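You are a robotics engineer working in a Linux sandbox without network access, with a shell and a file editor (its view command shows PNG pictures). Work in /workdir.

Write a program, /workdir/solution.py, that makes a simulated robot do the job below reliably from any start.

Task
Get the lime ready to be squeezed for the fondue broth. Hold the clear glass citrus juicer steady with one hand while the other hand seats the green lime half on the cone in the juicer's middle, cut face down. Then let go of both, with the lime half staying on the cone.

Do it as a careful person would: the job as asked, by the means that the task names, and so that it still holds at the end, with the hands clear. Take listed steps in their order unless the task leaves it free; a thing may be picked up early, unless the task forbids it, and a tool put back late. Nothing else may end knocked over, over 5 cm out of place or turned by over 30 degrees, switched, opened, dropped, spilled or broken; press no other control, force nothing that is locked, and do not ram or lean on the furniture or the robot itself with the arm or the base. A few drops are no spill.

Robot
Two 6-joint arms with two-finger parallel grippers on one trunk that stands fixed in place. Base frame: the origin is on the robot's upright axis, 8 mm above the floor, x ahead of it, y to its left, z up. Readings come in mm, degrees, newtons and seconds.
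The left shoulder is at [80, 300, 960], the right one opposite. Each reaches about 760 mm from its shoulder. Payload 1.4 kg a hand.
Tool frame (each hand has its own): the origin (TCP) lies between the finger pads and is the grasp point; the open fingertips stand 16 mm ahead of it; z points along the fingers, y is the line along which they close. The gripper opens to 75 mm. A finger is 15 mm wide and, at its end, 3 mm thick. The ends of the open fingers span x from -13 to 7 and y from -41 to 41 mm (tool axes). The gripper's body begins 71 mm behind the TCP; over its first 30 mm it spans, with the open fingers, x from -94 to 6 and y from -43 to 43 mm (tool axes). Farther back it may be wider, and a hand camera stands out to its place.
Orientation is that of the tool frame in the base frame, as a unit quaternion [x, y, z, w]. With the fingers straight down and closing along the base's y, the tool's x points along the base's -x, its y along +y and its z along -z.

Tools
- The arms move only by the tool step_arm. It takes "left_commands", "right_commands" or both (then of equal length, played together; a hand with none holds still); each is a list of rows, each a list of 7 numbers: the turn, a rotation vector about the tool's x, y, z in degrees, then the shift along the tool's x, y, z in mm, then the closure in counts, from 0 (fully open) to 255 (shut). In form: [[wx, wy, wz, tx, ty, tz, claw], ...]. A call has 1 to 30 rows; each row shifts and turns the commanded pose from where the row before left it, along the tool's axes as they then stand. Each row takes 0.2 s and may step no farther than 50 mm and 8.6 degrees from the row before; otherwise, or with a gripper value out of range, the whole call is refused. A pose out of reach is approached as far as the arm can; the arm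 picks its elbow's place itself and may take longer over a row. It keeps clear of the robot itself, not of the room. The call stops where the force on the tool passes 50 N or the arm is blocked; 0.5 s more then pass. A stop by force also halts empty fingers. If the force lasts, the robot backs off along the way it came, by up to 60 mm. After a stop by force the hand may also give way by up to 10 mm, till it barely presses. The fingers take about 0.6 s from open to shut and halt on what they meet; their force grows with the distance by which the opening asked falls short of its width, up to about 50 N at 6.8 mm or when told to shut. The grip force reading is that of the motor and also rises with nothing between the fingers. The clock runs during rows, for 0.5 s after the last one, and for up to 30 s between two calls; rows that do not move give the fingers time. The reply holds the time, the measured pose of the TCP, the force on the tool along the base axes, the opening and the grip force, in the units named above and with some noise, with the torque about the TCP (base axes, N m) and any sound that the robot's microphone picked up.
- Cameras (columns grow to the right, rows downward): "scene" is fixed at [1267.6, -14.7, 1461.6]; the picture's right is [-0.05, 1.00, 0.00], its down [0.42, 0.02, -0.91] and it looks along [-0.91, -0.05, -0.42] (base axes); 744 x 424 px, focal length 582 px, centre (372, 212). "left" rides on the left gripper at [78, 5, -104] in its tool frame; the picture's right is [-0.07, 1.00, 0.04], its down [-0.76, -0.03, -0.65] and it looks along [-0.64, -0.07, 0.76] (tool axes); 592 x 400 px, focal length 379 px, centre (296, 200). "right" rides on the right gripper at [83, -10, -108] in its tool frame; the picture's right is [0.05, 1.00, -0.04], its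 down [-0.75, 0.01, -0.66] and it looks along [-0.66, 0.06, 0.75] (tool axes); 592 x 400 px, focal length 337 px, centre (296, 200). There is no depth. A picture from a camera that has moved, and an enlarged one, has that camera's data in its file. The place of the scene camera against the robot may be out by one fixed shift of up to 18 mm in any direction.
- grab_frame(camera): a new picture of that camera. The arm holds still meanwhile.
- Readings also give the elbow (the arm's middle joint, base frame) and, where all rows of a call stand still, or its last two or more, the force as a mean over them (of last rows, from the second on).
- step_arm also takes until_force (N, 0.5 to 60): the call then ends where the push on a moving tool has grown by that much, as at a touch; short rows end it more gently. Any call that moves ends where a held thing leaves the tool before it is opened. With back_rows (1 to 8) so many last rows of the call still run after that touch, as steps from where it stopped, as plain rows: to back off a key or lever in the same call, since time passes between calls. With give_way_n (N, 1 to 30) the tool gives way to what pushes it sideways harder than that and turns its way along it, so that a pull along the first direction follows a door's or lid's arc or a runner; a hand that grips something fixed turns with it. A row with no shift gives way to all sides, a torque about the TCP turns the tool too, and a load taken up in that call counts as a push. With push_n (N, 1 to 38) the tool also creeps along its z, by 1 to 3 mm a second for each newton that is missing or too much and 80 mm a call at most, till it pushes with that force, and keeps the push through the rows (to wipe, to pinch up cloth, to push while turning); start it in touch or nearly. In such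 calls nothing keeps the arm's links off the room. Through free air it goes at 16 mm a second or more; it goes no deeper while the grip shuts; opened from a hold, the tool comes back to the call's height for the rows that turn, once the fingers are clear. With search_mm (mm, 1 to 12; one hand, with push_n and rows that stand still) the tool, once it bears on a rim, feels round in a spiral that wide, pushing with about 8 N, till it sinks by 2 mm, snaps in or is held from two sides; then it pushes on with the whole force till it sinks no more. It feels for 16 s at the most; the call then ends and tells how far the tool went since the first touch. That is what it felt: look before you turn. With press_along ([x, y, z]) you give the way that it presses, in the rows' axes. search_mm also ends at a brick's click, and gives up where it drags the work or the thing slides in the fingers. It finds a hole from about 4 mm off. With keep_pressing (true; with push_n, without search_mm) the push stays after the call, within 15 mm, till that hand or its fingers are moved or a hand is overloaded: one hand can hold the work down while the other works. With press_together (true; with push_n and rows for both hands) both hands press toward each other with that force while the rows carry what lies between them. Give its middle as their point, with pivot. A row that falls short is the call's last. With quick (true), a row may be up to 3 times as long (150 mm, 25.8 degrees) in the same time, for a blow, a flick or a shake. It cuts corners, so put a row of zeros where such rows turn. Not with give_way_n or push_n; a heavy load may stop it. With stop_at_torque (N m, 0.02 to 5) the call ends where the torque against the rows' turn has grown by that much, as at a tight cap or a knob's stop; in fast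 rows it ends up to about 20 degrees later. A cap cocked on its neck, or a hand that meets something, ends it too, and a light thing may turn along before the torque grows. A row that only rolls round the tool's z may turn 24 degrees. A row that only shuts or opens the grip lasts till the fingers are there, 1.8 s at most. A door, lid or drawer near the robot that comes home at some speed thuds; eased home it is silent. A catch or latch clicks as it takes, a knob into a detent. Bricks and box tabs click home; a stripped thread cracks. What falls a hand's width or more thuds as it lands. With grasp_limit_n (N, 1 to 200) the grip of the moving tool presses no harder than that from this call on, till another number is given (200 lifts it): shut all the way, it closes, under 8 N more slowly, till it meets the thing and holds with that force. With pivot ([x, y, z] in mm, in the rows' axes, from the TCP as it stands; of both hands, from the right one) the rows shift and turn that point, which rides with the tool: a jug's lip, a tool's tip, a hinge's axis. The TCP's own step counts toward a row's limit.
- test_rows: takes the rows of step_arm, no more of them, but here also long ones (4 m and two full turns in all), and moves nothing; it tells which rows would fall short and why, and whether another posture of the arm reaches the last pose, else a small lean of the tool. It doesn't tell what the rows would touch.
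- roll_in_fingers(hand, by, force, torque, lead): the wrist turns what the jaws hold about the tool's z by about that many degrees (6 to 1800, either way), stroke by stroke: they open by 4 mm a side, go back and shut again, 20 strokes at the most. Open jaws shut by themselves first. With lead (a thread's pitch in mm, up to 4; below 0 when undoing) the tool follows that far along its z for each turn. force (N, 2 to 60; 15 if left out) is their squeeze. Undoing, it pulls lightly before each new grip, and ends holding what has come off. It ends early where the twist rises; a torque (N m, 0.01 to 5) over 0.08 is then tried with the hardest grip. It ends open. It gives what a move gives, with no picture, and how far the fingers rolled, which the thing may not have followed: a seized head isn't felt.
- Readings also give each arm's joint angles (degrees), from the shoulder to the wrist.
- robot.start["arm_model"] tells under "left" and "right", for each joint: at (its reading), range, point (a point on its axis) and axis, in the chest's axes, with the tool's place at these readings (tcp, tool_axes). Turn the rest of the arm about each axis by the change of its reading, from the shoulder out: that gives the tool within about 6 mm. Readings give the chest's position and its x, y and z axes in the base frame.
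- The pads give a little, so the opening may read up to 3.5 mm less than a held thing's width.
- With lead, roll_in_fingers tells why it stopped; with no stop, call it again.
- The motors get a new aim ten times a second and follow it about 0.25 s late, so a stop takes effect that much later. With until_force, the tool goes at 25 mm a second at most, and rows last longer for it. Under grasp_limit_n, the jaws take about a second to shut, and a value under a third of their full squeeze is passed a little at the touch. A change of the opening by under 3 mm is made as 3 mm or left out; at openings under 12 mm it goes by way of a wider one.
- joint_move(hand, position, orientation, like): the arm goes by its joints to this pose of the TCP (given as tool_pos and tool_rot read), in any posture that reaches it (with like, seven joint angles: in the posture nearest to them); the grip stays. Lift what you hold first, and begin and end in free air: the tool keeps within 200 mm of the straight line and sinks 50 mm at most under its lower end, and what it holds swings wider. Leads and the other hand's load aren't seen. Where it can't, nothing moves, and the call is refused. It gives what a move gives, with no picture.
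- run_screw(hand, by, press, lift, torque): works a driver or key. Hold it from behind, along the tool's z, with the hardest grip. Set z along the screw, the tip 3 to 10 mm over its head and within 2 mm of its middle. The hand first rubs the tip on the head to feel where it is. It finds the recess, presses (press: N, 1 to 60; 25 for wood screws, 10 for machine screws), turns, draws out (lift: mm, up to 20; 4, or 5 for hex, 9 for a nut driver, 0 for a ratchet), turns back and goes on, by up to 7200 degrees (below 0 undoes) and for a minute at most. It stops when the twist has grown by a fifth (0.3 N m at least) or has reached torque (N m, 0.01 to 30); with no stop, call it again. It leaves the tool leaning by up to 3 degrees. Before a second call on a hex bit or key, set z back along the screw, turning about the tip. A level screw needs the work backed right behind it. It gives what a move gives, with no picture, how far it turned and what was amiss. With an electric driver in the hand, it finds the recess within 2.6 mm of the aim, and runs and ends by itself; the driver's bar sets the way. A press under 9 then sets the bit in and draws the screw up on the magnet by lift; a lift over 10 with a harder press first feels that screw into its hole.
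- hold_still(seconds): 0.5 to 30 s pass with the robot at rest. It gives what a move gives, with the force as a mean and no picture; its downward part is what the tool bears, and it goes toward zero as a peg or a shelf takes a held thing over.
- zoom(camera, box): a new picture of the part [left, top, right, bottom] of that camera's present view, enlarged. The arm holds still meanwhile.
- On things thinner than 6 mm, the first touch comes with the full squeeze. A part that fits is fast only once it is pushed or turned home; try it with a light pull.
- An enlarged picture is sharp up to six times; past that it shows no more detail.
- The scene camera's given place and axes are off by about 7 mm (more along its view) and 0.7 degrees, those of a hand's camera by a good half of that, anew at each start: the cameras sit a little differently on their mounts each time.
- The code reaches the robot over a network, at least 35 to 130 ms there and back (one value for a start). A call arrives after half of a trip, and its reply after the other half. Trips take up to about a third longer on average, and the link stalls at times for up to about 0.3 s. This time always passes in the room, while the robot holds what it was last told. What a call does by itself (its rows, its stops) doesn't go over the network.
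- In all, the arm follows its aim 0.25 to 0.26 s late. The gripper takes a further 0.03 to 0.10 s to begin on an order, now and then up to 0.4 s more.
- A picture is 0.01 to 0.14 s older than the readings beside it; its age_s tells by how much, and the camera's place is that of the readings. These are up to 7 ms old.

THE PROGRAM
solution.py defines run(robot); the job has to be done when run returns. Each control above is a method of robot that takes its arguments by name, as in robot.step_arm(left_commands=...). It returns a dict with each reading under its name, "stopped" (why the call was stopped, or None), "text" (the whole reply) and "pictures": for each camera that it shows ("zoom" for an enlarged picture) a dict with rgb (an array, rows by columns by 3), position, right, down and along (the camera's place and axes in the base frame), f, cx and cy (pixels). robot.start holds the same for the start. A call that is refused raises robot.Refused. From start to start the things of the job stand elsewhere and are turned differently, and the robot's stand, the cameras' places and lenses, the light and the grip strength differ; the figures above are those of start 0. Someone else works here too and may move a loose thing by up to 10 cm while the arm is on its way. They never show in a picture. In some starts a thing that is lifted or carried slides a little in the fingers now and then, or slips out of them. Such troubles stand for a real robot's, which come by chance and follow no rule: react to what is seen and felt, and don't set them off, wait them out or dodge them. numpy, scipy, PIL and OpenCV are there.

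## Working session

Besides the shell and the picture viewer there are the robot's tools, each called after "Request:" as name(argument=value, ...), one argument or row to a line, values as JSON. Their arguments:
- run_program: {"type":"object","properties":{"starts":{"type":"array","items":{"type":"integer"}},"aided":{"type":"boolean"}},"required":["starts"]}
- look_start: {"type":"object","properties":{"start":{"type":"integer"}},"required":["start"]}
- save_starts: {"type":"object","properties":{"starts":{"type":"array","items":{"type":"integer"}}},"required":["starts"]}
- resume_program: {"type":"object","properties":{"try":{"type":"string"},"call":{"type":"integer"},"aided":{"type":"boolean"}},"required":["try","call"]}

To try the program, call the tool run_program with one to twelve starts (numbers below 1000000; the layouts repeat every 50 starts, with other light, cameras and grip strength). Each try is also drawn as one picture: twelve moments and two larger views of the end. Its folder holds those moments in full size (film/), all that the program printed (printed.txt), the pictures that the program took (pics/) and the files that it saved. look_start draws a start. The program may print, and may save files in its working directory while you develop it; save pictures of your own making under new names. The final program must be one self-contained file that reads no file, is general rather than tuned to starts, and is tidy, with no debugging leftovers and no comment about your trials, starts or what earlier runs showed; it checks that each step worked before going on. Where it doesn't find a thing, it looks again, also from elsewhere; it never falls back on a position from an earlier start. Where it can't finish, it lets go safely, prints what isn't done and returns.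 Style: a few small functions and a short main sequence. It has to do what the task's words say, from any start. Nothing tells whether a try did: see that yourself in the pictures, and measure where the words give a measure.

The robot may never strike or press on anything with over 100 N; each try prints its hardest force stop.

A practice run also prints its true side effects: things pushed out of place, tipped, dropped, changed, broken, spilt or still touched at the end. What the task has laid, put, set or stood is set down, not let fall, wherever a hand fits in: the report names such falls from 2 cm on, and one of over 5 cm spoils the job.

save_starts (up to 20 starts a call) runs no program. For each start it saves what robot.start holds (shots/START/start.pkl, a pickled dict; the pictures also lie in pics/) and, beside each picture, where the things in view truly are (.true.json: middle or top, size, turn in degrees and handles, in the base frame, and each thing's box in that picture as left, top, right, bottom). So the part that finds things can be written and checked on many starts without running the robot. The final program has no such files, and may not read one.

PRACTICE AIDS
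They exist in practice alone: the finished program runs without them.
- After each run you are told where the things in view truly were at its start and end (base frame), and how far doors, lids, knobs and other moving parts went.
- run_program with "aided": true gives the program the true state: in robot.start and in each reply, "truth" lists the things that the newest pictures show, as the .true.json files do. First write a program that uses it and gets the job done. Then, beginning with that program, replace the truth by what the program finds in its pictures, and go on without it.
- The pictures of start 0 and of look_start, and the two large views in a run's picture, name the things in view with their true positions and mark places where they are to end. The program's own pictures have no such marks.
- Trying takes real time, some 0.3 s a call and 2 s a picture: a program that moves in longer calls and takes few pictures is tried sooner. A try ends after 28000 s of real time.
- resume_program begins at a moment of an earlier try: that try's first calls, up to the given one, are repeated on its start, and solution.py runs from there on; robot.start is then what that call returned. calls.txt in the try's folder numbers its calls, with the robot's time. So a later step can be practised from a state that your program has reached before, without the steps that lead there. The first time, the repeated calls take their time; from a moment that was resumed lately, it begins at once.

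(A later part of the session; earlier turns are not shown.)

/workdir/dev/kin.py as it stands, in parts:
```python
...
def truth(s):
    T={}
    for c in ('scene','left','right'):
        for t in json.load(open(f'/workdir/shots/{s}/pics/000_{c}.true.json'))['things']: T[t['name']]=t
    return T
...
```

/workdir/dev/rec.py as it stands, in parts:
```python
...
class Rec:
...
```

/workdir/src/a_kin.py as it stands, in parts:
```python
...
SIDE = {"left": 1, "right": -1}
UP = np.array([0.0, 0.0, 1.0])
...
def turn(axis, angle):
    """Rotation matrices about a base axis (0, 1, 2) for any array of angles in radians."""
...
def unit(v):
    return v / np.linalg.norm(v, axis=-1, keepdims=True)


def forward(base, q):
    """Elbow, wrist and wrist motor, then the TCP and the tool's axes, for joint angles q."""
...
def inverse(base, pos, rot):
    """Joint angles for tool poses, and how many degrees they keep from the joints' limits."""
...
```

```bash
cd /workdir && ls . src dev runs && cat src/a_kin.py src/b_view.py
```

```text
.:
dev
pics
runs
shots
solution.py
src
start0

dev:
D.pkl
e1.py
e2.py
e3.py
kin.py
kin0.py
lib0.py
load.py
m0.png
m1.png
m2.png
mont.py
rec.py
summ.py
t1.py
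t2.py
t3.py
t4.py
v.png

runs:
003_start0
003_start21
003_start22
004_start31
005_start11
005_start18
005_start31
006_start9
007_start0
007_start1
007_start10
007_start13
007_start16
007_start23
007_start24
007_start25
007_start33
007_start8

src:
a_kin.py
b_view.py
import cv2
import numpy as np
from scipy import ndimage, optimize
from scipy.spatial.transform import Rotation

SIDE = {"left": 1, "right": -1}
UP = np.array([0.0, 0.0, 1.0])
UPPER_ARM, FOREARM, ELBOW_KINK = 264.0, np.hypot(245, 60), np.arctan2(60, 245)
JOINT_LOW = np.radians([-100, -60, 22, -86, -80, -115])
JOINT_HIGH = np.radians([100, 115, 160, 86, 80, 115])


def turn(axis, angle):
    """Rotation matrices about a base axis (0, 1, 2) for any array of angles in radians."""
    angle = np.asarray(angle, float)
    i, j = (axis + 1) % 3, (axis + 2) % 3
    rot = np.zeros(angle.shape + (3, 3))
    rot[..., axis, axis] = 1
    rot[..., i, i] = rot[..., j, j] = np.cos(angle)
    rot[..., j, i], rot[..., i, j] = np.sin(angle), -np.sin(angle)
    return rot


def rotation(vector):
    return Rotation.from_rotvec(vector, degrees=True).as_matrix()


def unit(v):
    return v / np.linalg.norm(v, axis=-1, keepdims=True)


def forward(base, q):
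    """Elbow, wrist and wrist motor, then the TCP and the tool's axes, for joint angles q."""
    q = np.moveaxis(q, -1, 0)
    yaw = turn(2, q[0])
    elbow = base + yaw @ [20, 0, 0] + yaw @ turn(1, q[1]) @ [0, 0, UPPER_ARM]
    wrist = elbow + yaw @ turn(1, q[1] + q[2] - ELBOW_KINK) @ [0, 0, FOREARM]
    link = yaw @ turn(1, q[1] + q[2] + q[3])
    rot = link @ turn(0, -q[4]) @ turn(2, q[5])
    return elbow, wrist, wrist + link @ [-66, 0, 68], wrist + link @ [0, 0, 74] + rot @ [44, 0, 166.3], rot


def inverse(base, pos, rot):
    """Joint angles for tool poses, and how many degrees they keep from the joints' limits."""
    centre = pos - rot @ [44, 0, 166.3] - base
    yaw = np.arctan2(centre[..., 1], centre[..., 0])
    local = turn(2, -yaw) @ rot
    pitch = np.arctan2(local[..., 0, 2], local[..., 2, 2]) % (2 * np.pi)
    out = np.hypot(centre[..., 0], centre[..., 1]) - 20 - 74 * np.sin(pitch)
    rise = centre[..., 2] - 74 * np.cos(pitch)
    bend = np.arccos(np.clip((out**2 + rise**2 - UPPER_ARM**2 - FOREARM**2) / (2 * UPPER_ARM * FOREARM), -1, 1))
    shoulder = np.arctan2(out, rise) - np.arctan2(FOREARM * np.sin(bend), UPPER_ARM + FOREARM * np.cos(bend))
    q = np.stack([yaw, shoulder, bend + ELBOW_KINK, pitch - shoulder - bend - ELBOW_KINK,
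                  np.arcsin(np.clip(local[..., 1, 2], -1, 1)), np.arctan2(local[..., 1, 0], local[..., 1, 1])], -1)
    return q, np.degrees(np.minimum(q - JOINT_LOW, JOINT_HIGH - q).min(-1))


class View:
    """A picture with its camera; a hand camera's view also keeps the TCP that it was taken with."""

    def __init__(self, picture, tcp=None, hidden=()):
        self.rgb, self.f, self.tcp = picture["rgb"], picture["f"], tcp
        self.centre = np.array([picture["cx"], picture["cy"]]) - 0.5
        self.pos = np.array(picture["position"], float)
        self.rot = Rotation.from_matrix(np.column_stack([picture[k] for k in ("right", "down", "along")])).as_matrix()
        self.grey = cv2.cvtColor(self.rgb, cv2.COLOR_RGB2GRAY)
        self.free = np.ones(self.grey.shape, np.uint8)
        for corners in hidden:
            cv2.fillConvexPoly(self.free, cv2.convexHull(self.project(corners).astype(np.int32)), 0)

    def project(self, points):
        local = (points - self.pos) @ self.rot
        return self.centre + self.f * local[..., :2] / np.maximum(local[..., 2:], 1)

    def rays(self, pixels):
        flat = (pixels - self.centre) / self.f
        return unit(np.concatenate([flat, np.ones_like(flat[..., :1])], -1) @ self.rot.T)

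    def on_plane(self, pixels, z):
        rays = self.rays(pixels)
        return self.pos + rays * (z - self.pos[2]) / np.minimum(rays[..., 2:], -1e-3)

    def sample(self, image, points):
        pixels = np.clip(self.project(points), -1e4, 1e4).astype(np.float32)
        return cv2.remap(image, pixels, None, cv2.INTER_LINEAR)

    def homography(self, z):
        """Takes (x, y) on the level plane at height z to pixels."""
        lens = np.array([[self.f, 0, self.centre[0]], [0, self.f, self.centre[1]], [0, 0, 1]])
        return lens @ self.rot.T @ np.column_stack([[1, 0, 0], [0, 1, 0], z * UP - self.pos])


def gripper_outline(width):
    """Corners of the two fingers and of the gripper's body, in tool axes, with some margin."""
    finger = np.array([[10, -5, 21], [10, 9, 21], [-16, -5, 21], [12, 20, -15], [12, 40, -42], [10, 40, -70],
                       [10, -8, -70], [-95, -8, -55], [-95, 45, -55]]) + [0, width / 2, 0]
    body = np.array([[x, y, z] for x in (-97, 9) for y in (-56, 56) for z in (-66, -85)])
    rack = np.array([[x, y, -48] for x in (-70, -15) for y in (-width / 2 - 40, width / 2 + 40)])
    return finger, finger * [1, -1, 1], np.vstack([body, rack])
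```

```bash
cd /workdir && cat dev/rec.py dev/load.py dev/e3.py dev/t3.py dev/t4.py
```

```text
import pickle
LOG = open('log.txt', 'w')
def log(*a): print(*a, file=LOG, flush=True)
np.set_printoptions(precision=1, suppress=True, linewidth=170)
class Rec:
    def __init__(s, robot):
        s.robot, s.start, s.Refused, s.calls = robot, robot.start, robot.Refused, [('start', {}, robot.start)]
    def __getattr__(s, name):
        def f(**kw):
            r = getattr(s.robot, name)(**kw); s.calls.append((name, kw, r))
            extra = {k: v for k, v in r.items() if isinstance(v, str) and k != 'text' and 'times' not in k and k != 'taken'}
            if extra: log('   !!', len(s.calls) - 1, name, extra)
            return r
        return f
    def save(s): pickle.dump(s.calls, open('calls.pkl', 'wb'))
import pickle,json,sys,time
sys.path.insert(0,'/workdir/dev')
from mont import mont
np.set_printoptions(precision=1,suppress=True,linewidth=170)
def load(run):
    calls=pickle.load(open(f'/workdir/runs/{run}/calls.pkl','rb'));out=[];last=None;T={}
    for i,(name,kw,r) in enumerate(calls):
        if 'left_tool_pos' in r: last=r
        T={**T,**{t['name']:t for t in r.get('truth',[])}}
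        for cam,p in r['pictures'].items():
            h=kw.get('camera',cam)
            if h in SIDE:
                P=np.array(last[h+'_tool_pos']);R=Rotation.from_quat(last[h+'_tool_rot']).as_matrix()
                v=View(p,P,[P+c@R.T for c in gripper_outline(last[h+'_grip_width'])]);v.R=R;v.q=inverse(np.array([60,300*SIDE[h],960.]),P,R)[0];v.w=last[h+'_grip_width']
            else: v=View(p)
            v.cam=cam;v.hand=h;v.T=T;v.i=i;out.append(v)
    return out
class Arm:
    def __init__(s,robot,hand):
        s.robot,s.hand=robot,hand;s.claw=0;s.base=np.array([60,300*SIDE[hand],960.]);s.read(robot.start);s.cp,s.cR=s.p.copy(),s.R.copy()
    def read(s,r):
        h=s.hand;s.p=np.array(r[h+'_tool_pos']);s.R=Rotation.from_quat(r[h+'_tool_rot']).as_matrix()
    def goq(s,q,claw=None):
        if claw is not None: s.claw=claw
        q0=inverse(s.base,s.cp,s.cR)[0]
        n=int(np.degrees(abs(q-q0).sum())/7)+1
        *_,P,R=forward(s.base,np.linspace(q0,q,n+1)[1:])
        rows=[]
        for p,r in zip(P,R):
            rows.append([*Rotation.from_matrix(s.cR.T@r).as_rotvec(degrees=True).tolist(),*(s.cR.T@(p-s.cp)).tolist(),s.claw]);s.cp,s.cR=p,r
        for i in range(0,n,30): s.read(s.robot.step_arm(**{s.hand+'_commands':rows[i:i+30]}))
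        log(s.hand,s.p,s.p-s.cp)
    def go(s,p,tilt,claw=None):
        p=np.array(p,float);d=p-s.base
        for t in range(tilt,100):
            q,m=inverse(s.base,p,turn(2,np.arctan2(d[1],d[0]))@turn(1,np.radians(180-t)))
            if m>0: return s.goq(q,claw)
def zoom(robot,p,r):
    c=robot.start['pictures']['scene']
    d=np.array(p)-c['position'];z=d@c['along'];u=c['cx']+c['f']*(d@c['right'])/z;v=c['cy']+c['f']*(d@c['down'])/z
    a=min(372,r*c['f']/z);b=a*424/744;u=np.clip(u,a,744-a);v=np.clip(v,b,424-b)
    return robot.zoom(camera='scene',box=[round(float(x),1) for x in (u-a,v-b,u+a,v+b)])
def run(robot):
    robot=Rec(robot)
    arms=[Arm(robot,h) for h in SIDE]
    Q=lambda a,k:np.radians([-k*SIDE[a.hand],-12,70,76,(k-3)*SIDE[a.hand],105*SIDE[a.hand]])
    for a in arms:
        d=unit((a.p-a.base)*[1,1,0])
        a.go(a.base+d*240+UP*(a.p[2]+30-960),0);a.go(a.base+d*240+UP*130,25,255);a.go(a.base+[240,0,280],55);a.goq(Q(a,0))
    robot.grab_frame(camera='scene')
    for a in arms:
        for k in np.linspace(0,70,8):
            a.goq(Q(a,k));robot.grab_frame(camera=a.hand)
        a.goq(Q(a,0))
    T={t['name']:t for t in robot.grab_frame(camera='scene')['truth']}
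    L=np.array(T['lime half']['centre']);C=np.array(T['juicer cone']['top']);L[2]=C[2]=T['lime half']['foot_top_z'][0]
    zoom(robot,L+15*UP,150);zoom(robot,C+25*UP,200)
    if not any(k in n for n in T for k in('jar','bottle','mill','funnel','box','jug')):
        for a,P in ((arms[1],L),(arms[1],C),(arms[0],C)):
            a.go(a.base+[240,0,280],55,0)
            d=unit((P-a.base)*[1,1,0])
            for back,h in ((120,150),(70,110),(30,90),(0,80 if P is C else 55)):
                a.go(P-back*d+h*UP,35);robot.grab_frame(camera=a.hand)
            zoom(robot,P+50*UP,220)
            a.go(P+150*UP-100*d,35);a.go(a.base+[240,0,280],55)
    else:
        for a in arms: a.go(a.base+[240,0,330],85)
    robot.save()
for f in ('src/a_kin.py','src/b_view.py','dev/load.py'): exec(open('/workdir/'+f).read())
def edges(v,blur):
    g=cv2.GaussianBlur(np.log(v.grey.astype(np.float32)+20),(0,0),.8)
    gy,gx=np.gradient(g);e=gx*gx+gy*gy
    w=v.free/(cv2.GaussianBlur(e,(0,0),1.0)+4*np.median(e))
    return cv2.GaussianBlur(np.dstack([(gy*gy-gx*gx)*w,-2*gx*gy*w]),(0,0),blur)
A=np.linspace(0,2*np.pi,72,endpoint=False);CIRC=np.c_[np.cos(A),np.sin(A),0*A]
def ring(v,E,pts):
    px=v.project(pts).astype(np.float32);t=unit(np.roll(px,1,1)-np.roll(px,-1,1))
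    e=cv2.remap(E,px,None,cv2.INTER_LINEAR)
    return (e[...,0]*(t[...,0]**2-t[...,1]**2)+e[...,1]*2*t[...,0]*t[...,1]).mean(1)
if __name__=='__main__':
  acc=0;ims=[]
  for s in (0,16,23,25,1,10,13,24,33,8):
    v=[v for v in load(f'007_start{s}') if v.cam=='zoom'][1]
    J=v.T['glass citrus juicer'];k=J['size'][1]/157;C=np.array(v.T['juicer cone']['top']);C[2]=J['foot_top_z'][0]
    c=C+43*k*UP;a=unit(c-v.pos);e1=unit(np.cross(a,UP));e2=np.cross(a,e1);r=69.
    for blur,span,n in((4,36,25),(2,4,13),(1.5,1,11)):
        E=edges(v,blur);g=np.linspace(-span,span,n);G=np.stack(np.meshgrid(g,g,np.linspace(-1,1,9)*min(span,4)),-1).reshape(-1,3)
        cs=c+G[:,:1]*e1+G[:,1:2]*e2;rs=r+G[:,2]
        sc=ring(v,E,cs[:,None]+CIRC*rs[:,None,None]*k);i=sc.argmax();c,r=cs[i],rs[i]
    print(s,c-C,round(r,1),sc[i].round(2))
    rr,hh=np.meshgrid(np.arange(10,80,.5),np.arange(15,-55,-.5))
    acc=acc+ring(v,edges(v,.7),c+k*(CIRC*rr.reshape(-1,1,1)+UP*hh.reshape(-1,1,1))).reshape(rr.shape)/10
  m=(acc==ndimage.maximum_filter(acc,5))&(acc>.12)
  print([(rr[i,j],hh[i,j],round(float(acc[i,j]),2)) for i,j in zip(*np.nonzero(m))].__repr__().replace('np.float64',''))
  cv2.imwrite('/workdir/dev/v.png',cv2.resize(np.clip(acc*500,0,255).astype(np.uint8),None,fx=3,fy=3))
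__name__='x'
exec(open('/workdir/dev/t2.py').read());exec(open('/workdir/dev/t3.py').read())
rng=np.random.default_rng(0)
RINGS=[CIRC*67.5+[0,0,34.5],CIRC*56.5+[0,0,6.5]]
def spot_juicer(v,g,k,reach):
    a=unit(g-v.pos);d=np.linalg.norm(g-v.pos);e1=unit(np.cross(a,UP));B=np.array([e1,np.cross(a,e1),a])
    px=v.f/d
    def score(x,E):
        R=rotation(np.c_[x[:,3:],0*x[:,0]]);c=g+x[:,:3]@B
        return sum(w*ring(v,E,c[:,None]+k*r@R.transpose(0,2,1)) for r,w in zip(RINGS,(.65,.35)))
    x=rng.uniform(-1,1,(6000,5))*[reach,reach,5+.02*d,3,3]
    for blur,sp in((2.5,3),(1.5,2),(1,1.2),(.7,.7),(.7,.4),(.7,.2)):
        sc=score(x,edges(v,max(.8,blur*px)));best=x[np.argsort(-sc)[:10]]
        x=np.repeat(best,70,0)+rng.normal(size=(700,5))*sp*[1,1,d/100,1,1]
    return g+best[0,:3]@B,sc.max(),rotation([*best[0,3:],0])@UP
el=np.radians(np.arange(0,91,10))
DOME=np.concatenate([CIRC[::2]*26.3*np.cos(e)+UP*34*np.sin(e) for e in el])
def spot_lime(v,g,k,reach):
    n,lab,st,cen=cv2.connectedComponentsWithStats(limemask(v));d=np.linalg.norm(g-v.pos);px=v.f/d
    u=v.project(g+15*UP);best=None
    for i in range(1,n):
        if st[i,4]<(18*k*px)**2*2 or np.linalg.norm(cen[i]-u)>reach*px*1.3: continue
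        P=np.argwhere(lab==i)[:,::-1];S=P@CIRC[::3,:2].T;ext=P[S.argmax(0)];h=S.max(0)+.3
        ok=cv2.erode(v.free,np.ones((5,5)),borderValue=0)[ext[:,1],ext[:,0]]>0
        if ok.mean()<.6: continue
        o=optimize.least_squares(lambda c:((v.project(c+k*DOME)@CIRC[::3,:2].T).max(0)-h)[ok],g,loss='soft_l1')
        e=np.abs(o.fun).mean()/px
        if e<1 and abs(np.linalg.norm(o.x-v.pos)/d-1)<.2 and (best is None or e<best[1]): best=o.x,e,ok.mean()
    return best
D={}
for s in (0,16,23,25,1,10,13,24,33,8):
  V=load(f'007_start{s}')
  for h in SIDE:
    vs=[v for v in V if v.cam==h and v.i>0];J=vs[0].T['glass citrus juicer'];z0=J['foot_top_z'][0];k=J['size'][1]/157
    t=track(vs[:8],z0+20);seen=np.isfinite(t[...,0]);rays=np.array([v.rays(np.nan_to_num(p).astype(float))@v.R for v,p in zip(vs,t)])
    obs=[];msg=''
    for i,v in enumerate(vs):
        C=np.array([*v.T['juicer cone']['top'][:2],z0]);L=np.array([*v.T['lime half']['centre'][:2],z0])
        c,sc,nrm=spot_juicer(v,C,k,12+.1*np.linalg.norm(C-v.tcp))
        if sc>.27: obs.append((i,'J',(c-v.pos)@v.R,C,nrm@v.R))
        l=spot_lime(v,L,k,20+.12*np.linalg.norm(L-v.tcp))
        if l: obs.append((i,'L',(l[0]-v.pos)@v.R,L,None))
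        msg+=f' {sc:.2f}'+('L' if l else '')
        if i>=8 and s in(16,25): print('   ',i,'J',c-C,round(sc,2),np.degrees(nrm[:2]),'L',l and l[0]-L)
    print(s,h,msg)
    D[s,h]=dict(q=np.array([v.q for v in vs]),cam=(vs[0].pos-vs[0].tcp)@vs[0].R,rays=rays,seen=seen,obs=obs,z0=z0)
pickle.dump(D,open('/workdir/dev/D.pkl','wb'))
```

```bash
cd /workdir && cat dev/t2.py dev/kin.py dev/mont.py; cat shots/0/pics/*scene*.true.json | head -80; ls shots/0/pics
```

```text
for f in ('src/a_kin.py','src/b_view.py','dev/load.py'): exec(open('/workdir/'+f).read())
def track(views,z):
    tracks=np.zeros((len(views),0,2),np.float32)
    clahe=cv2.createCLAHE(3.0,(4,4))
    for i,(a,b) in enumerate(zip(views,views[1:])):
        A,B=clahe.apply(a.grey),clahe.apply(b.grey)
        room=cv2.erode(a.free,np.ones((15,15)),borderValue=0)
        for p in tracks[i][np.isfinite(tracks[i,:,0])]: cv2.circle(room,tuple(p.astype(int)),8,0,-1)
        new=cv2.goodFeaturesToTrack(cv2.GaussianBlur(a.grey,(0,0),1),150,0.01,8,mask=room,blockSize=5)
        add=np.full((len(views),len(new),2),np.nan,np.float32);add[i]=new[:,0];tracks=np.concatenate([tracks,add],1)
        live=np.flatnonzero(np.isfinite(tracks[i,:,0]))
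        H=b.homography(z)@np.linalg.inv(a.homography(z))
        W=cv2.warpPerspective(b.grey,H,A.shape[::-1],flags=cv2.WARP_INVERSE_MAP|cv2.INTER_CUBIC,borderMode=cv2.BORDER_REPLICATE)
        A=a.grey
        p,ok,_=cv2.calcOpticalFlowPyrLK(A,W,tracks[i,live],None,winSize=(13,13),maxLevel=2)
        back,ok2,_=cv2.calcOpticalFlowPyrLK(W,A,p,None,winSize=(13,13),maxLevel=2)
        p=cv2.perspectiveTransform(p[None],H)
        inside=cv2.remap(cv2.erode(b.free,np.ones((15,15)),borderValue=0),p,None,cv2.INTER_NEAREST)[0]
        good=(ok[:,0]&ok2[:,0]&inside>0)&(np.linalg.norm(back-tracks[i,live],axis=1)<.4)
        tracks[i+1,live[good]]=p[0,good]
    return tracks[:,np.isfinite(tracks[...,0]).sum(0)>=3]
def tri(pos,rays,seen):
    across=(np.eye(3)-rays[...,None]*rays[...,None,:])*seen[...,None,None]
    X=np.linalg.solve(across.sum(0),(across@pos[:,None,:,None]).sum(0))[...,0]
    return X,np.cross(unit(X-pos[:,None]),rays)[seen]
def limemask(v):
    c=cv2.GaussianBlur(v.rgb.astype(np.float32),(0,0),.7)+2
    return ((c[...,2]<.6*c[...,1])&(c[...,0]<1.25*c[...,1])).astype(np.uint8)
if __name__=='__main__':
 for s in (0,16,23,1,13):
  V=load(f'007_start{s}')
  for h in SIDE:
    vs=[v for v in V if v.cam==h and v.i>0][:8]
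    z0=vs[0].T['lime half']['foot_top_z'][0]
    t=track(vs,z0+20);seen=np.isfinite(t[...,0]);rays=np.array([v.rays(np.nan_to_num(p).astype(float)) for v,p in zip(vs,t)])
    P=np.array([v.tcp for v in vs]);R=np.array([v.R for v in vs]);C=np.array([v.pos for v in vs])
    def poses(x):
        x=x.reshape(-1,6);E=R@rotation(x[0,:3]+x[1:,:3])@R.transpose(0,2,1)
        return P+x[1:,3:]+(E@(C-P)[...,None])[...,0],E
    def res(x):
        c,E=poses(x);X,r=tri(c,rays@E.transpose(0,2,1),seen)
        return np.r_[r.ravel()*360/.3,(x.reshape(-1,6)/([[5]*6]+[[1,1,1,1.5,1.5,1.5]]*8)).ravel()]
    t0=time.time();o=optimize.least_squares(res,np.zeros(54),loss='soft_l1',max_nfev=25)
    c,E=poses(o.x);X,r=tri(c,rays@E.transpose(0,2,1),seen)
    x=o.x.reshape(-1,6)
    print(s,h,t.shape[1],'px',round(np.median(np.linalg.norm(r,axis=1))*360,2),'rot tool',(x[0,:3]+x[[1,3,5,8],:3]).round(1).tolist(),'dp',abs(x[1:,3:]).max().round(1),'z',np.percentile(X[:,2]-z0,[25,50,75]),round(time.time()-t0,1))
import numpy as np, json, pickle
from scipy.spatial.transform import Rotation as Rot
np.set_printoptions(precision=1,suppress=True,linewidth=170)
SIDE={'left':1,'right':-1}
def ik(hand,p,R):
    """vectorised; returns q (n,6) with yaw positive to the left, ok"""
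    p=np.asarray(p,float);R=np.asarray(R,float)
    x,y,z=R[...,0],R[...,1],R[...,2]
    w=p-44*x-166.3*z-np.array([60,300*SIDE[hand],960])
    q1=np.arctan2(w[...,1],w[...,0])
    rad=np.stack([np.cos(q1),np.sin(q1),0*q1],-1);lat=np.stack([-np.sin(q1),np.cos(q1),0*q1],-1)
    zl=(z*lat).sum(-1);zr=(z*rad).sum(-1)
    th=np.arctan2(zr,-z[...,2])
    r=np.hypot(w[...,0],w[...,1])-20-74*np.sin(th);h=w[...,2]+74*np.cos(th)
    L2=np.hypot(245,60);d=np.hypot(r,h)
    c=(d*d-264**2-L2**2)/(2*264*L2)
    bend=np.arccos(np.clip(c,-1,1))
    q2=np.arctan2(r,h)-np.arctan2(L2*np.sin(bend),264+L2*np.cos(bend))
    q3=bend+np.arctan2(60,245)
    q4=np.pi-th-q2-q3
    q5=np.arcsin(np.clip(zl,-1,1))
    x0=-np.cos(th)[...,None]*rad-np.sin(th)[...,None]*np.array([0,0,1.])
    q6=np.arctan2(-(x0*y).sum(-1),(x0*x).sum(-1))
    q=np.degrees(np.stack(np.broadcast_arrays(q1,q2,q3,q4,q5,q6),-1))
    ok=(c<0.99)&(abs(q[...,3])<87)&(abs(q[...,4])<87)&(abs(q[...,5])<117)&(q[...,2]<174)&(q[...,1]>-87)&(q[...,1]<117)
    return q,ok
def orient(az,tilt,roll=0):
    return (Rot.from_euler('ZYZ',[az,180-tilt,roll],degrees=True)).as_matrix()
def truth(s):
    T={}
    for c in ('scene','left','right'):
        for t in json.load(open(f'/workdir/shots/{s}/pics/000_{c}.true.json'))['things']: T[t['name']]=t
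    return T
def mintilt(hand,p):
    az=np.degrees(np.arctan2(p[1]-300*SIDE[hand],p[0]-60))
    for t in range(0,100):
        if ik(hand,p,orient(az,t))[1]: return t
    return None
if __name__=='__main__':
    d=pickle.load(open('shots/0/start.pkl','rb'))
    for h in SIDE: print(ik(h,d[h+'_tool_pos'],Rot.from_quat(d[h+'_tool_rot']).as_matrix()),d[h+'_joint angles'])
    print('r    ',list(range(150,800,50)))
    for z in range(1400,800,-50): print(z,[mintilt('left',[60+r,300,z]) for r in range(150,800,50)])
    for s in range(35):
        T=truth(s);z0=T['lime half']['foot_top_z'][0]
        L=np.array(T['lime half']['centre']);L[2]=z0+14
        C=np.array(T['juicer cone']['top']);C[2]=z0+80
        print(s,z0,'lime R/L',mintilt('right',L),mintilt('left',L),' over cone R/L',mintilt('right',C),mintilt('left',C))
import sys,numpy as np
from PIL import Image,ImageDraw
def mont(files,out,cols=2,w=744,label=True):
    ims=[]
    for f in files:
        im=(Image.open(f) if isinstance(f,str) else Image.fromarray(f)).convert('RGB'); im=im.resize((w,int(im.height*w/im.width)),Image.LANCZOS)
        if label and isinstance(f,str): ImageDraw.Draw(im).text((3,3),'/'.join(f.split('/')[-3:]),fill=(255,255,0))
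        ims.append(im)
    h=max(i.height for i in ims); rows=-(-len(ims)//cols)
    M=Image.new('RGB',(w*cols,h*rows))
    for k,i in enumerate(ims): M.paste(i,(k%cols*w,k//cols*h))
    M.save(out)
if __name__=='__main__':
    mont(sys.argv[4:],sys.argv[1],int(sys.argv[2]),int(sys.argv[3]))
{"time_s": 0.0, "things": [{"name": "glass citrus juicer", "centre": [596.0, 111.0, 986.0], "size": [139.0, 157.0, 54.0], "yaw": -94.0, "tilt": 0, "foot_top_z": [959.0, 1013.0], "box": [421, 290, 532, 367]}, {"name": "lime half", "centre": [581.0, -107.0, 976.0], "size": [54.0, 51.0, 34.0], "yaw": -112.0, "tilt": 0, "foot_top_z": [959.0, 993.0], "box": [303, 315, 343, 350]}, {"name": "juicer cone", "top": [586.0, 112.0, 989.0], "size": [43.0, 43.0], "yaw": 45.0}, {"name": "four zone key", "centre": [487.0, 439.0, 964.0], "handles": [[487.0, 439.0, 966.0]], "moves": "slides", "axis": [0.0, 0.0, -1.0], "now": -0.0, "shut_open": [0.0, 2.0], "box": [679, 299, 693, 307]}, {"name": "three zone key", "centre": [492.0, 488.0, 964.0], "handles": [[492.0, 488.0, 966.0]], "moves": "slides", "axis": [0.0, 0.0, -1.0], "now": -0.0, "shut_open": [0.0, 2.0], "box": [712, 301, 727, 309]}, {"name": "wooden spoon", "centre": [495.0, -445.0, 967.0], "size": [345.0, 56.0, 17.0], "yaw": -11.0, "tilt": 0, "foot_top_z": [959.0, 976.0], "handles": [[427.0, -431.0, 966.0]], "box": [25, 246, 175, 367]}, {"name": "fondue pot", "centre": [493.0, -688.0, 1015.0], "size": [278.0, 187.0, 112.0], "yaw": -75.0, "tilt": 0, "foot_top_z": [959.0, 1071.0], "box": [0, 215, 50, 310]}, {"name": "lemongrass stalk", "centre": [645.0, -311.0, 964.0], "size": [134.0, 12.0, 11.0], "yaw": -24.0, "tilt": 1, "foot_top_z": [959.0, 970.0], "box": [121, 331, 201, 398]}]}000_left.json
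000_left.png
000_left.true.json
000_right.json
000_right.png
000_right.true.json
000_scene.json
000_scene.png
000_scene.true.json
```

View /workdir/start0/pics/000_scene.png

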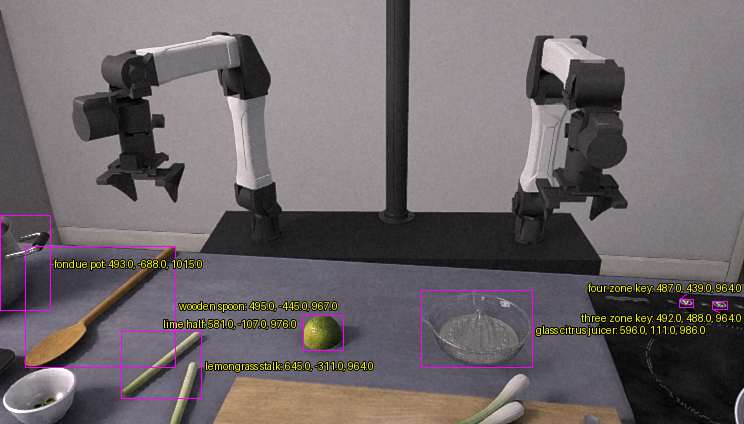

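```bash
cd /workdir && cat > dev/top.py <<'E'
import sys;sys.path.insert(0,'dev')
from kin import *
import cv2
def draw(s,T,S=.42):
    im=np.full((int(750*S),int(900*S),3),255,np.uint8)
    P=lambda x,y:(int((450-y)*S),int((950-x)*S))
    z0=T['lime half']['foot_top_z'][0]
    for n,t in T.items():
        if 'foot_top_z' not in t: continue
        h=t['foot_top_z'][1]-z0;c=t['centre'];a=np.radians(t['yaw']);R=np.array([[np.cos(a),-np.sin(a)],[np.sin(a),np.cos(a)]])
        pts=np.array([P(*(c[:2]+R@(np.array(k)*t['size'][:2])/2)) for k in((1,1),(1,-1),(-1,-1),(-1,1))])
        col=(0,200,0) if n=='lime half' else (255,150,0) if 'juicer' in n else (0,0,255) if h>150 else (0,140,255) if h>45 else (190,190,190)
        cv2.fillPoly(im,[pts],col)
        if h>45 and 'juicer' not in n: cv2.putText(im,'%d'%h,P(c[0],c[1]+25),0,.35,(0,0,0))
    L=T['lime half']['centre'];C=T['juicer cone']['top']
    for b,p in(((60,-300),L),((60,-300),C),((60,300),C)): cv2.line(im,P(*b),P(*p[:2]),(0,0,0))
    cv2.putText(im,'%d z%d'%(s,z0),(5,im.shape[0]-8),0,.55,(0,0,0));cv2.rectangle(im,(0,0),im.shape[1::-1],(0,0,0))
    return im
if __name__=='__main__':
    ims=[draw(s,truth(s),.3) for s in range(35)]
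    cv2.imwrite('dev/v.png',np.vstack([np.hstack(ims[i:i+7]) for i in range(0,35,7)]))
E
python3 dev/top.py
```

```text
(no output)
```

View /workdir/dev/v.png

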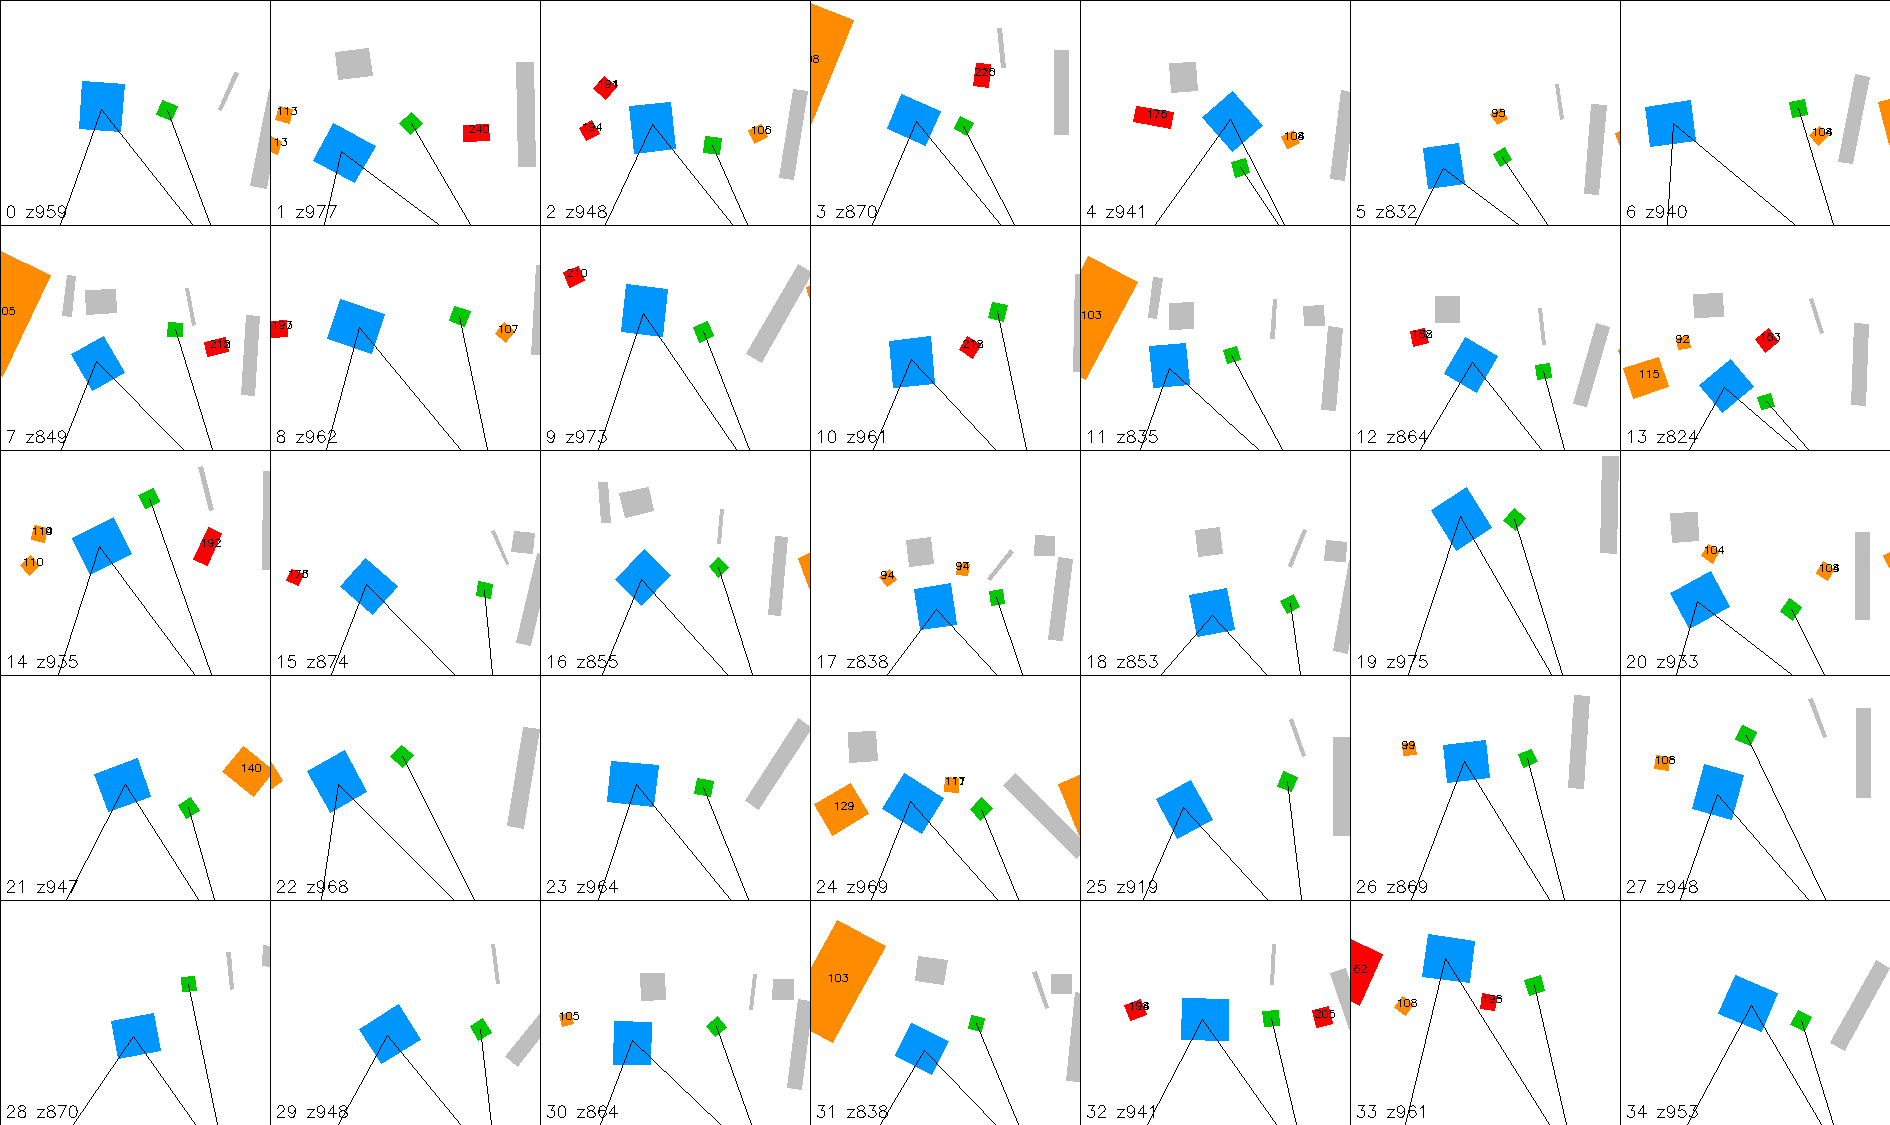

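```bash
cd /workdir && cat > dev/e4.py <<'E'
class Arm:
    def __init__(s,robot,hand):
        s.robot,s.hand=robot,hand;s.claw=0;s.base=np.array([60,300*SIDE[hand],960.]);s.read(robot.start);s.cp,s.cR=s.p.copy(),s.R.copy();s.data=[]
    def read(s,r):
        h=s.hand;s.r=r;s.p=np.array(r[h+'_tool_pos']);s.R=Rotation.from_quat(r[h+'_tool_rot']).as_matrix()
    def goq(s,q,claw=None,**kw):
        if claw is not None: s.claw=claw
        q0=inverse(s.base,s.cp,s.cR)[0]
        n=int(np.degrees(abs(q-q0).sum())/4)+1
        *_,P,R=forward(s.base,np.linspace(q0,q,n+1)[1:])
        rows=[]
        for p,r in zip(P,R):
            rows.append([*Rotation.from_matrix(s.cR.T@r).as_rotvec(degrees=True).tolist(),*(s.cR.T@(p-s.cp)).tolist(),s.claw]);s.cp,s.cR=p,r
        for i in range(0,n,30): s.read(s.robot.step_arm(**{s.hand+'_commands':rows[i:i+30]},**kw))
        s.q=q
        T={t['name']:t for t in s.r['truth']}
        s.data.append(dict(cmd=q,p=s.p,R=s.R,ja=s.r[s.hand+'_joint angles'],L=T.get('lime half'),w=s.r[s.hand+'_grip_width'],f=s.r[s.hand+'_ft_force']))
    def go(s,p,tilt,claw=None,**kw):
        p=np.array(p,float);d=p-s.base
        for t in range(tilt,100):
            q,m=inverse(s.base,p,turn(2,np.arctan2(d[1],d[0]))@turn(1,np.radians(180-t)))
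            if m>0: return s.goq(q,claw,**kw)
def run(robot):
    robot=Rec(robot);rng=np.random.default_rng(1)
    arms=[Arm(robot,h) for h in SIDE]
    for a in arms:
        d=unit((a.p-a.base)*[1,1,0])
        a.go(a.base+d*240+UP*(a.p[2]+30-960),0);a.go(a.base+d*240+UP*130,25);a.go(a.base+[240,0,200],45)
    a=arms[1]
    for back,h in((80,140),(30,70),(0,12),(0,4)):
        if h>10:
            T={t['name']:t for t in robot.grab_frame(camera='scene')['truth']}
            L=np.array(T['lime half']['centre']);z0=L[2]=T['lime half']['foot_top_z'][0];d=unit((L-a.base)*[1,1,0])
        a.go(L-back*d+h*UP,30)
    a.goq(a.q,255,grasp_limit_n=25);a.goq(a.q);a.go(L+100*UP,30);robot.grab_frame(camera='right')
    a.data=[];n=0
    while n<45:
        p=np.array([rng.uniform(380,720),rng.uniform(-300,90),z0+rng.uniform(110,280)]);d=p-a.base
        q,m=inverse(a.base,p,turn(2,np.arctan2(d[1],d[0]))@turn(1,np.radians(180-rng.uniform(10,75)))@turn(0,rng.uniform(-.6,.6))@turn(2,rng.uniform(-1.6,1.6)))
        if m>3:
            a.goq(q);n+=1
            if n%5==0:
                for k in(1,1,1,1,-1,-1,-1,-1,-1,-1,-1,-1): a.goq(a.q+np.radians(.6)*k)
    pickle.dump(a.data,open('data.pkl','wb'))
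    print(a.data[-1]['w'],a.data[-1]['L'])
E
cat src/a_kin.py dev/rec.py dev/e4.py > solution.py
```

```text
(no output)
```

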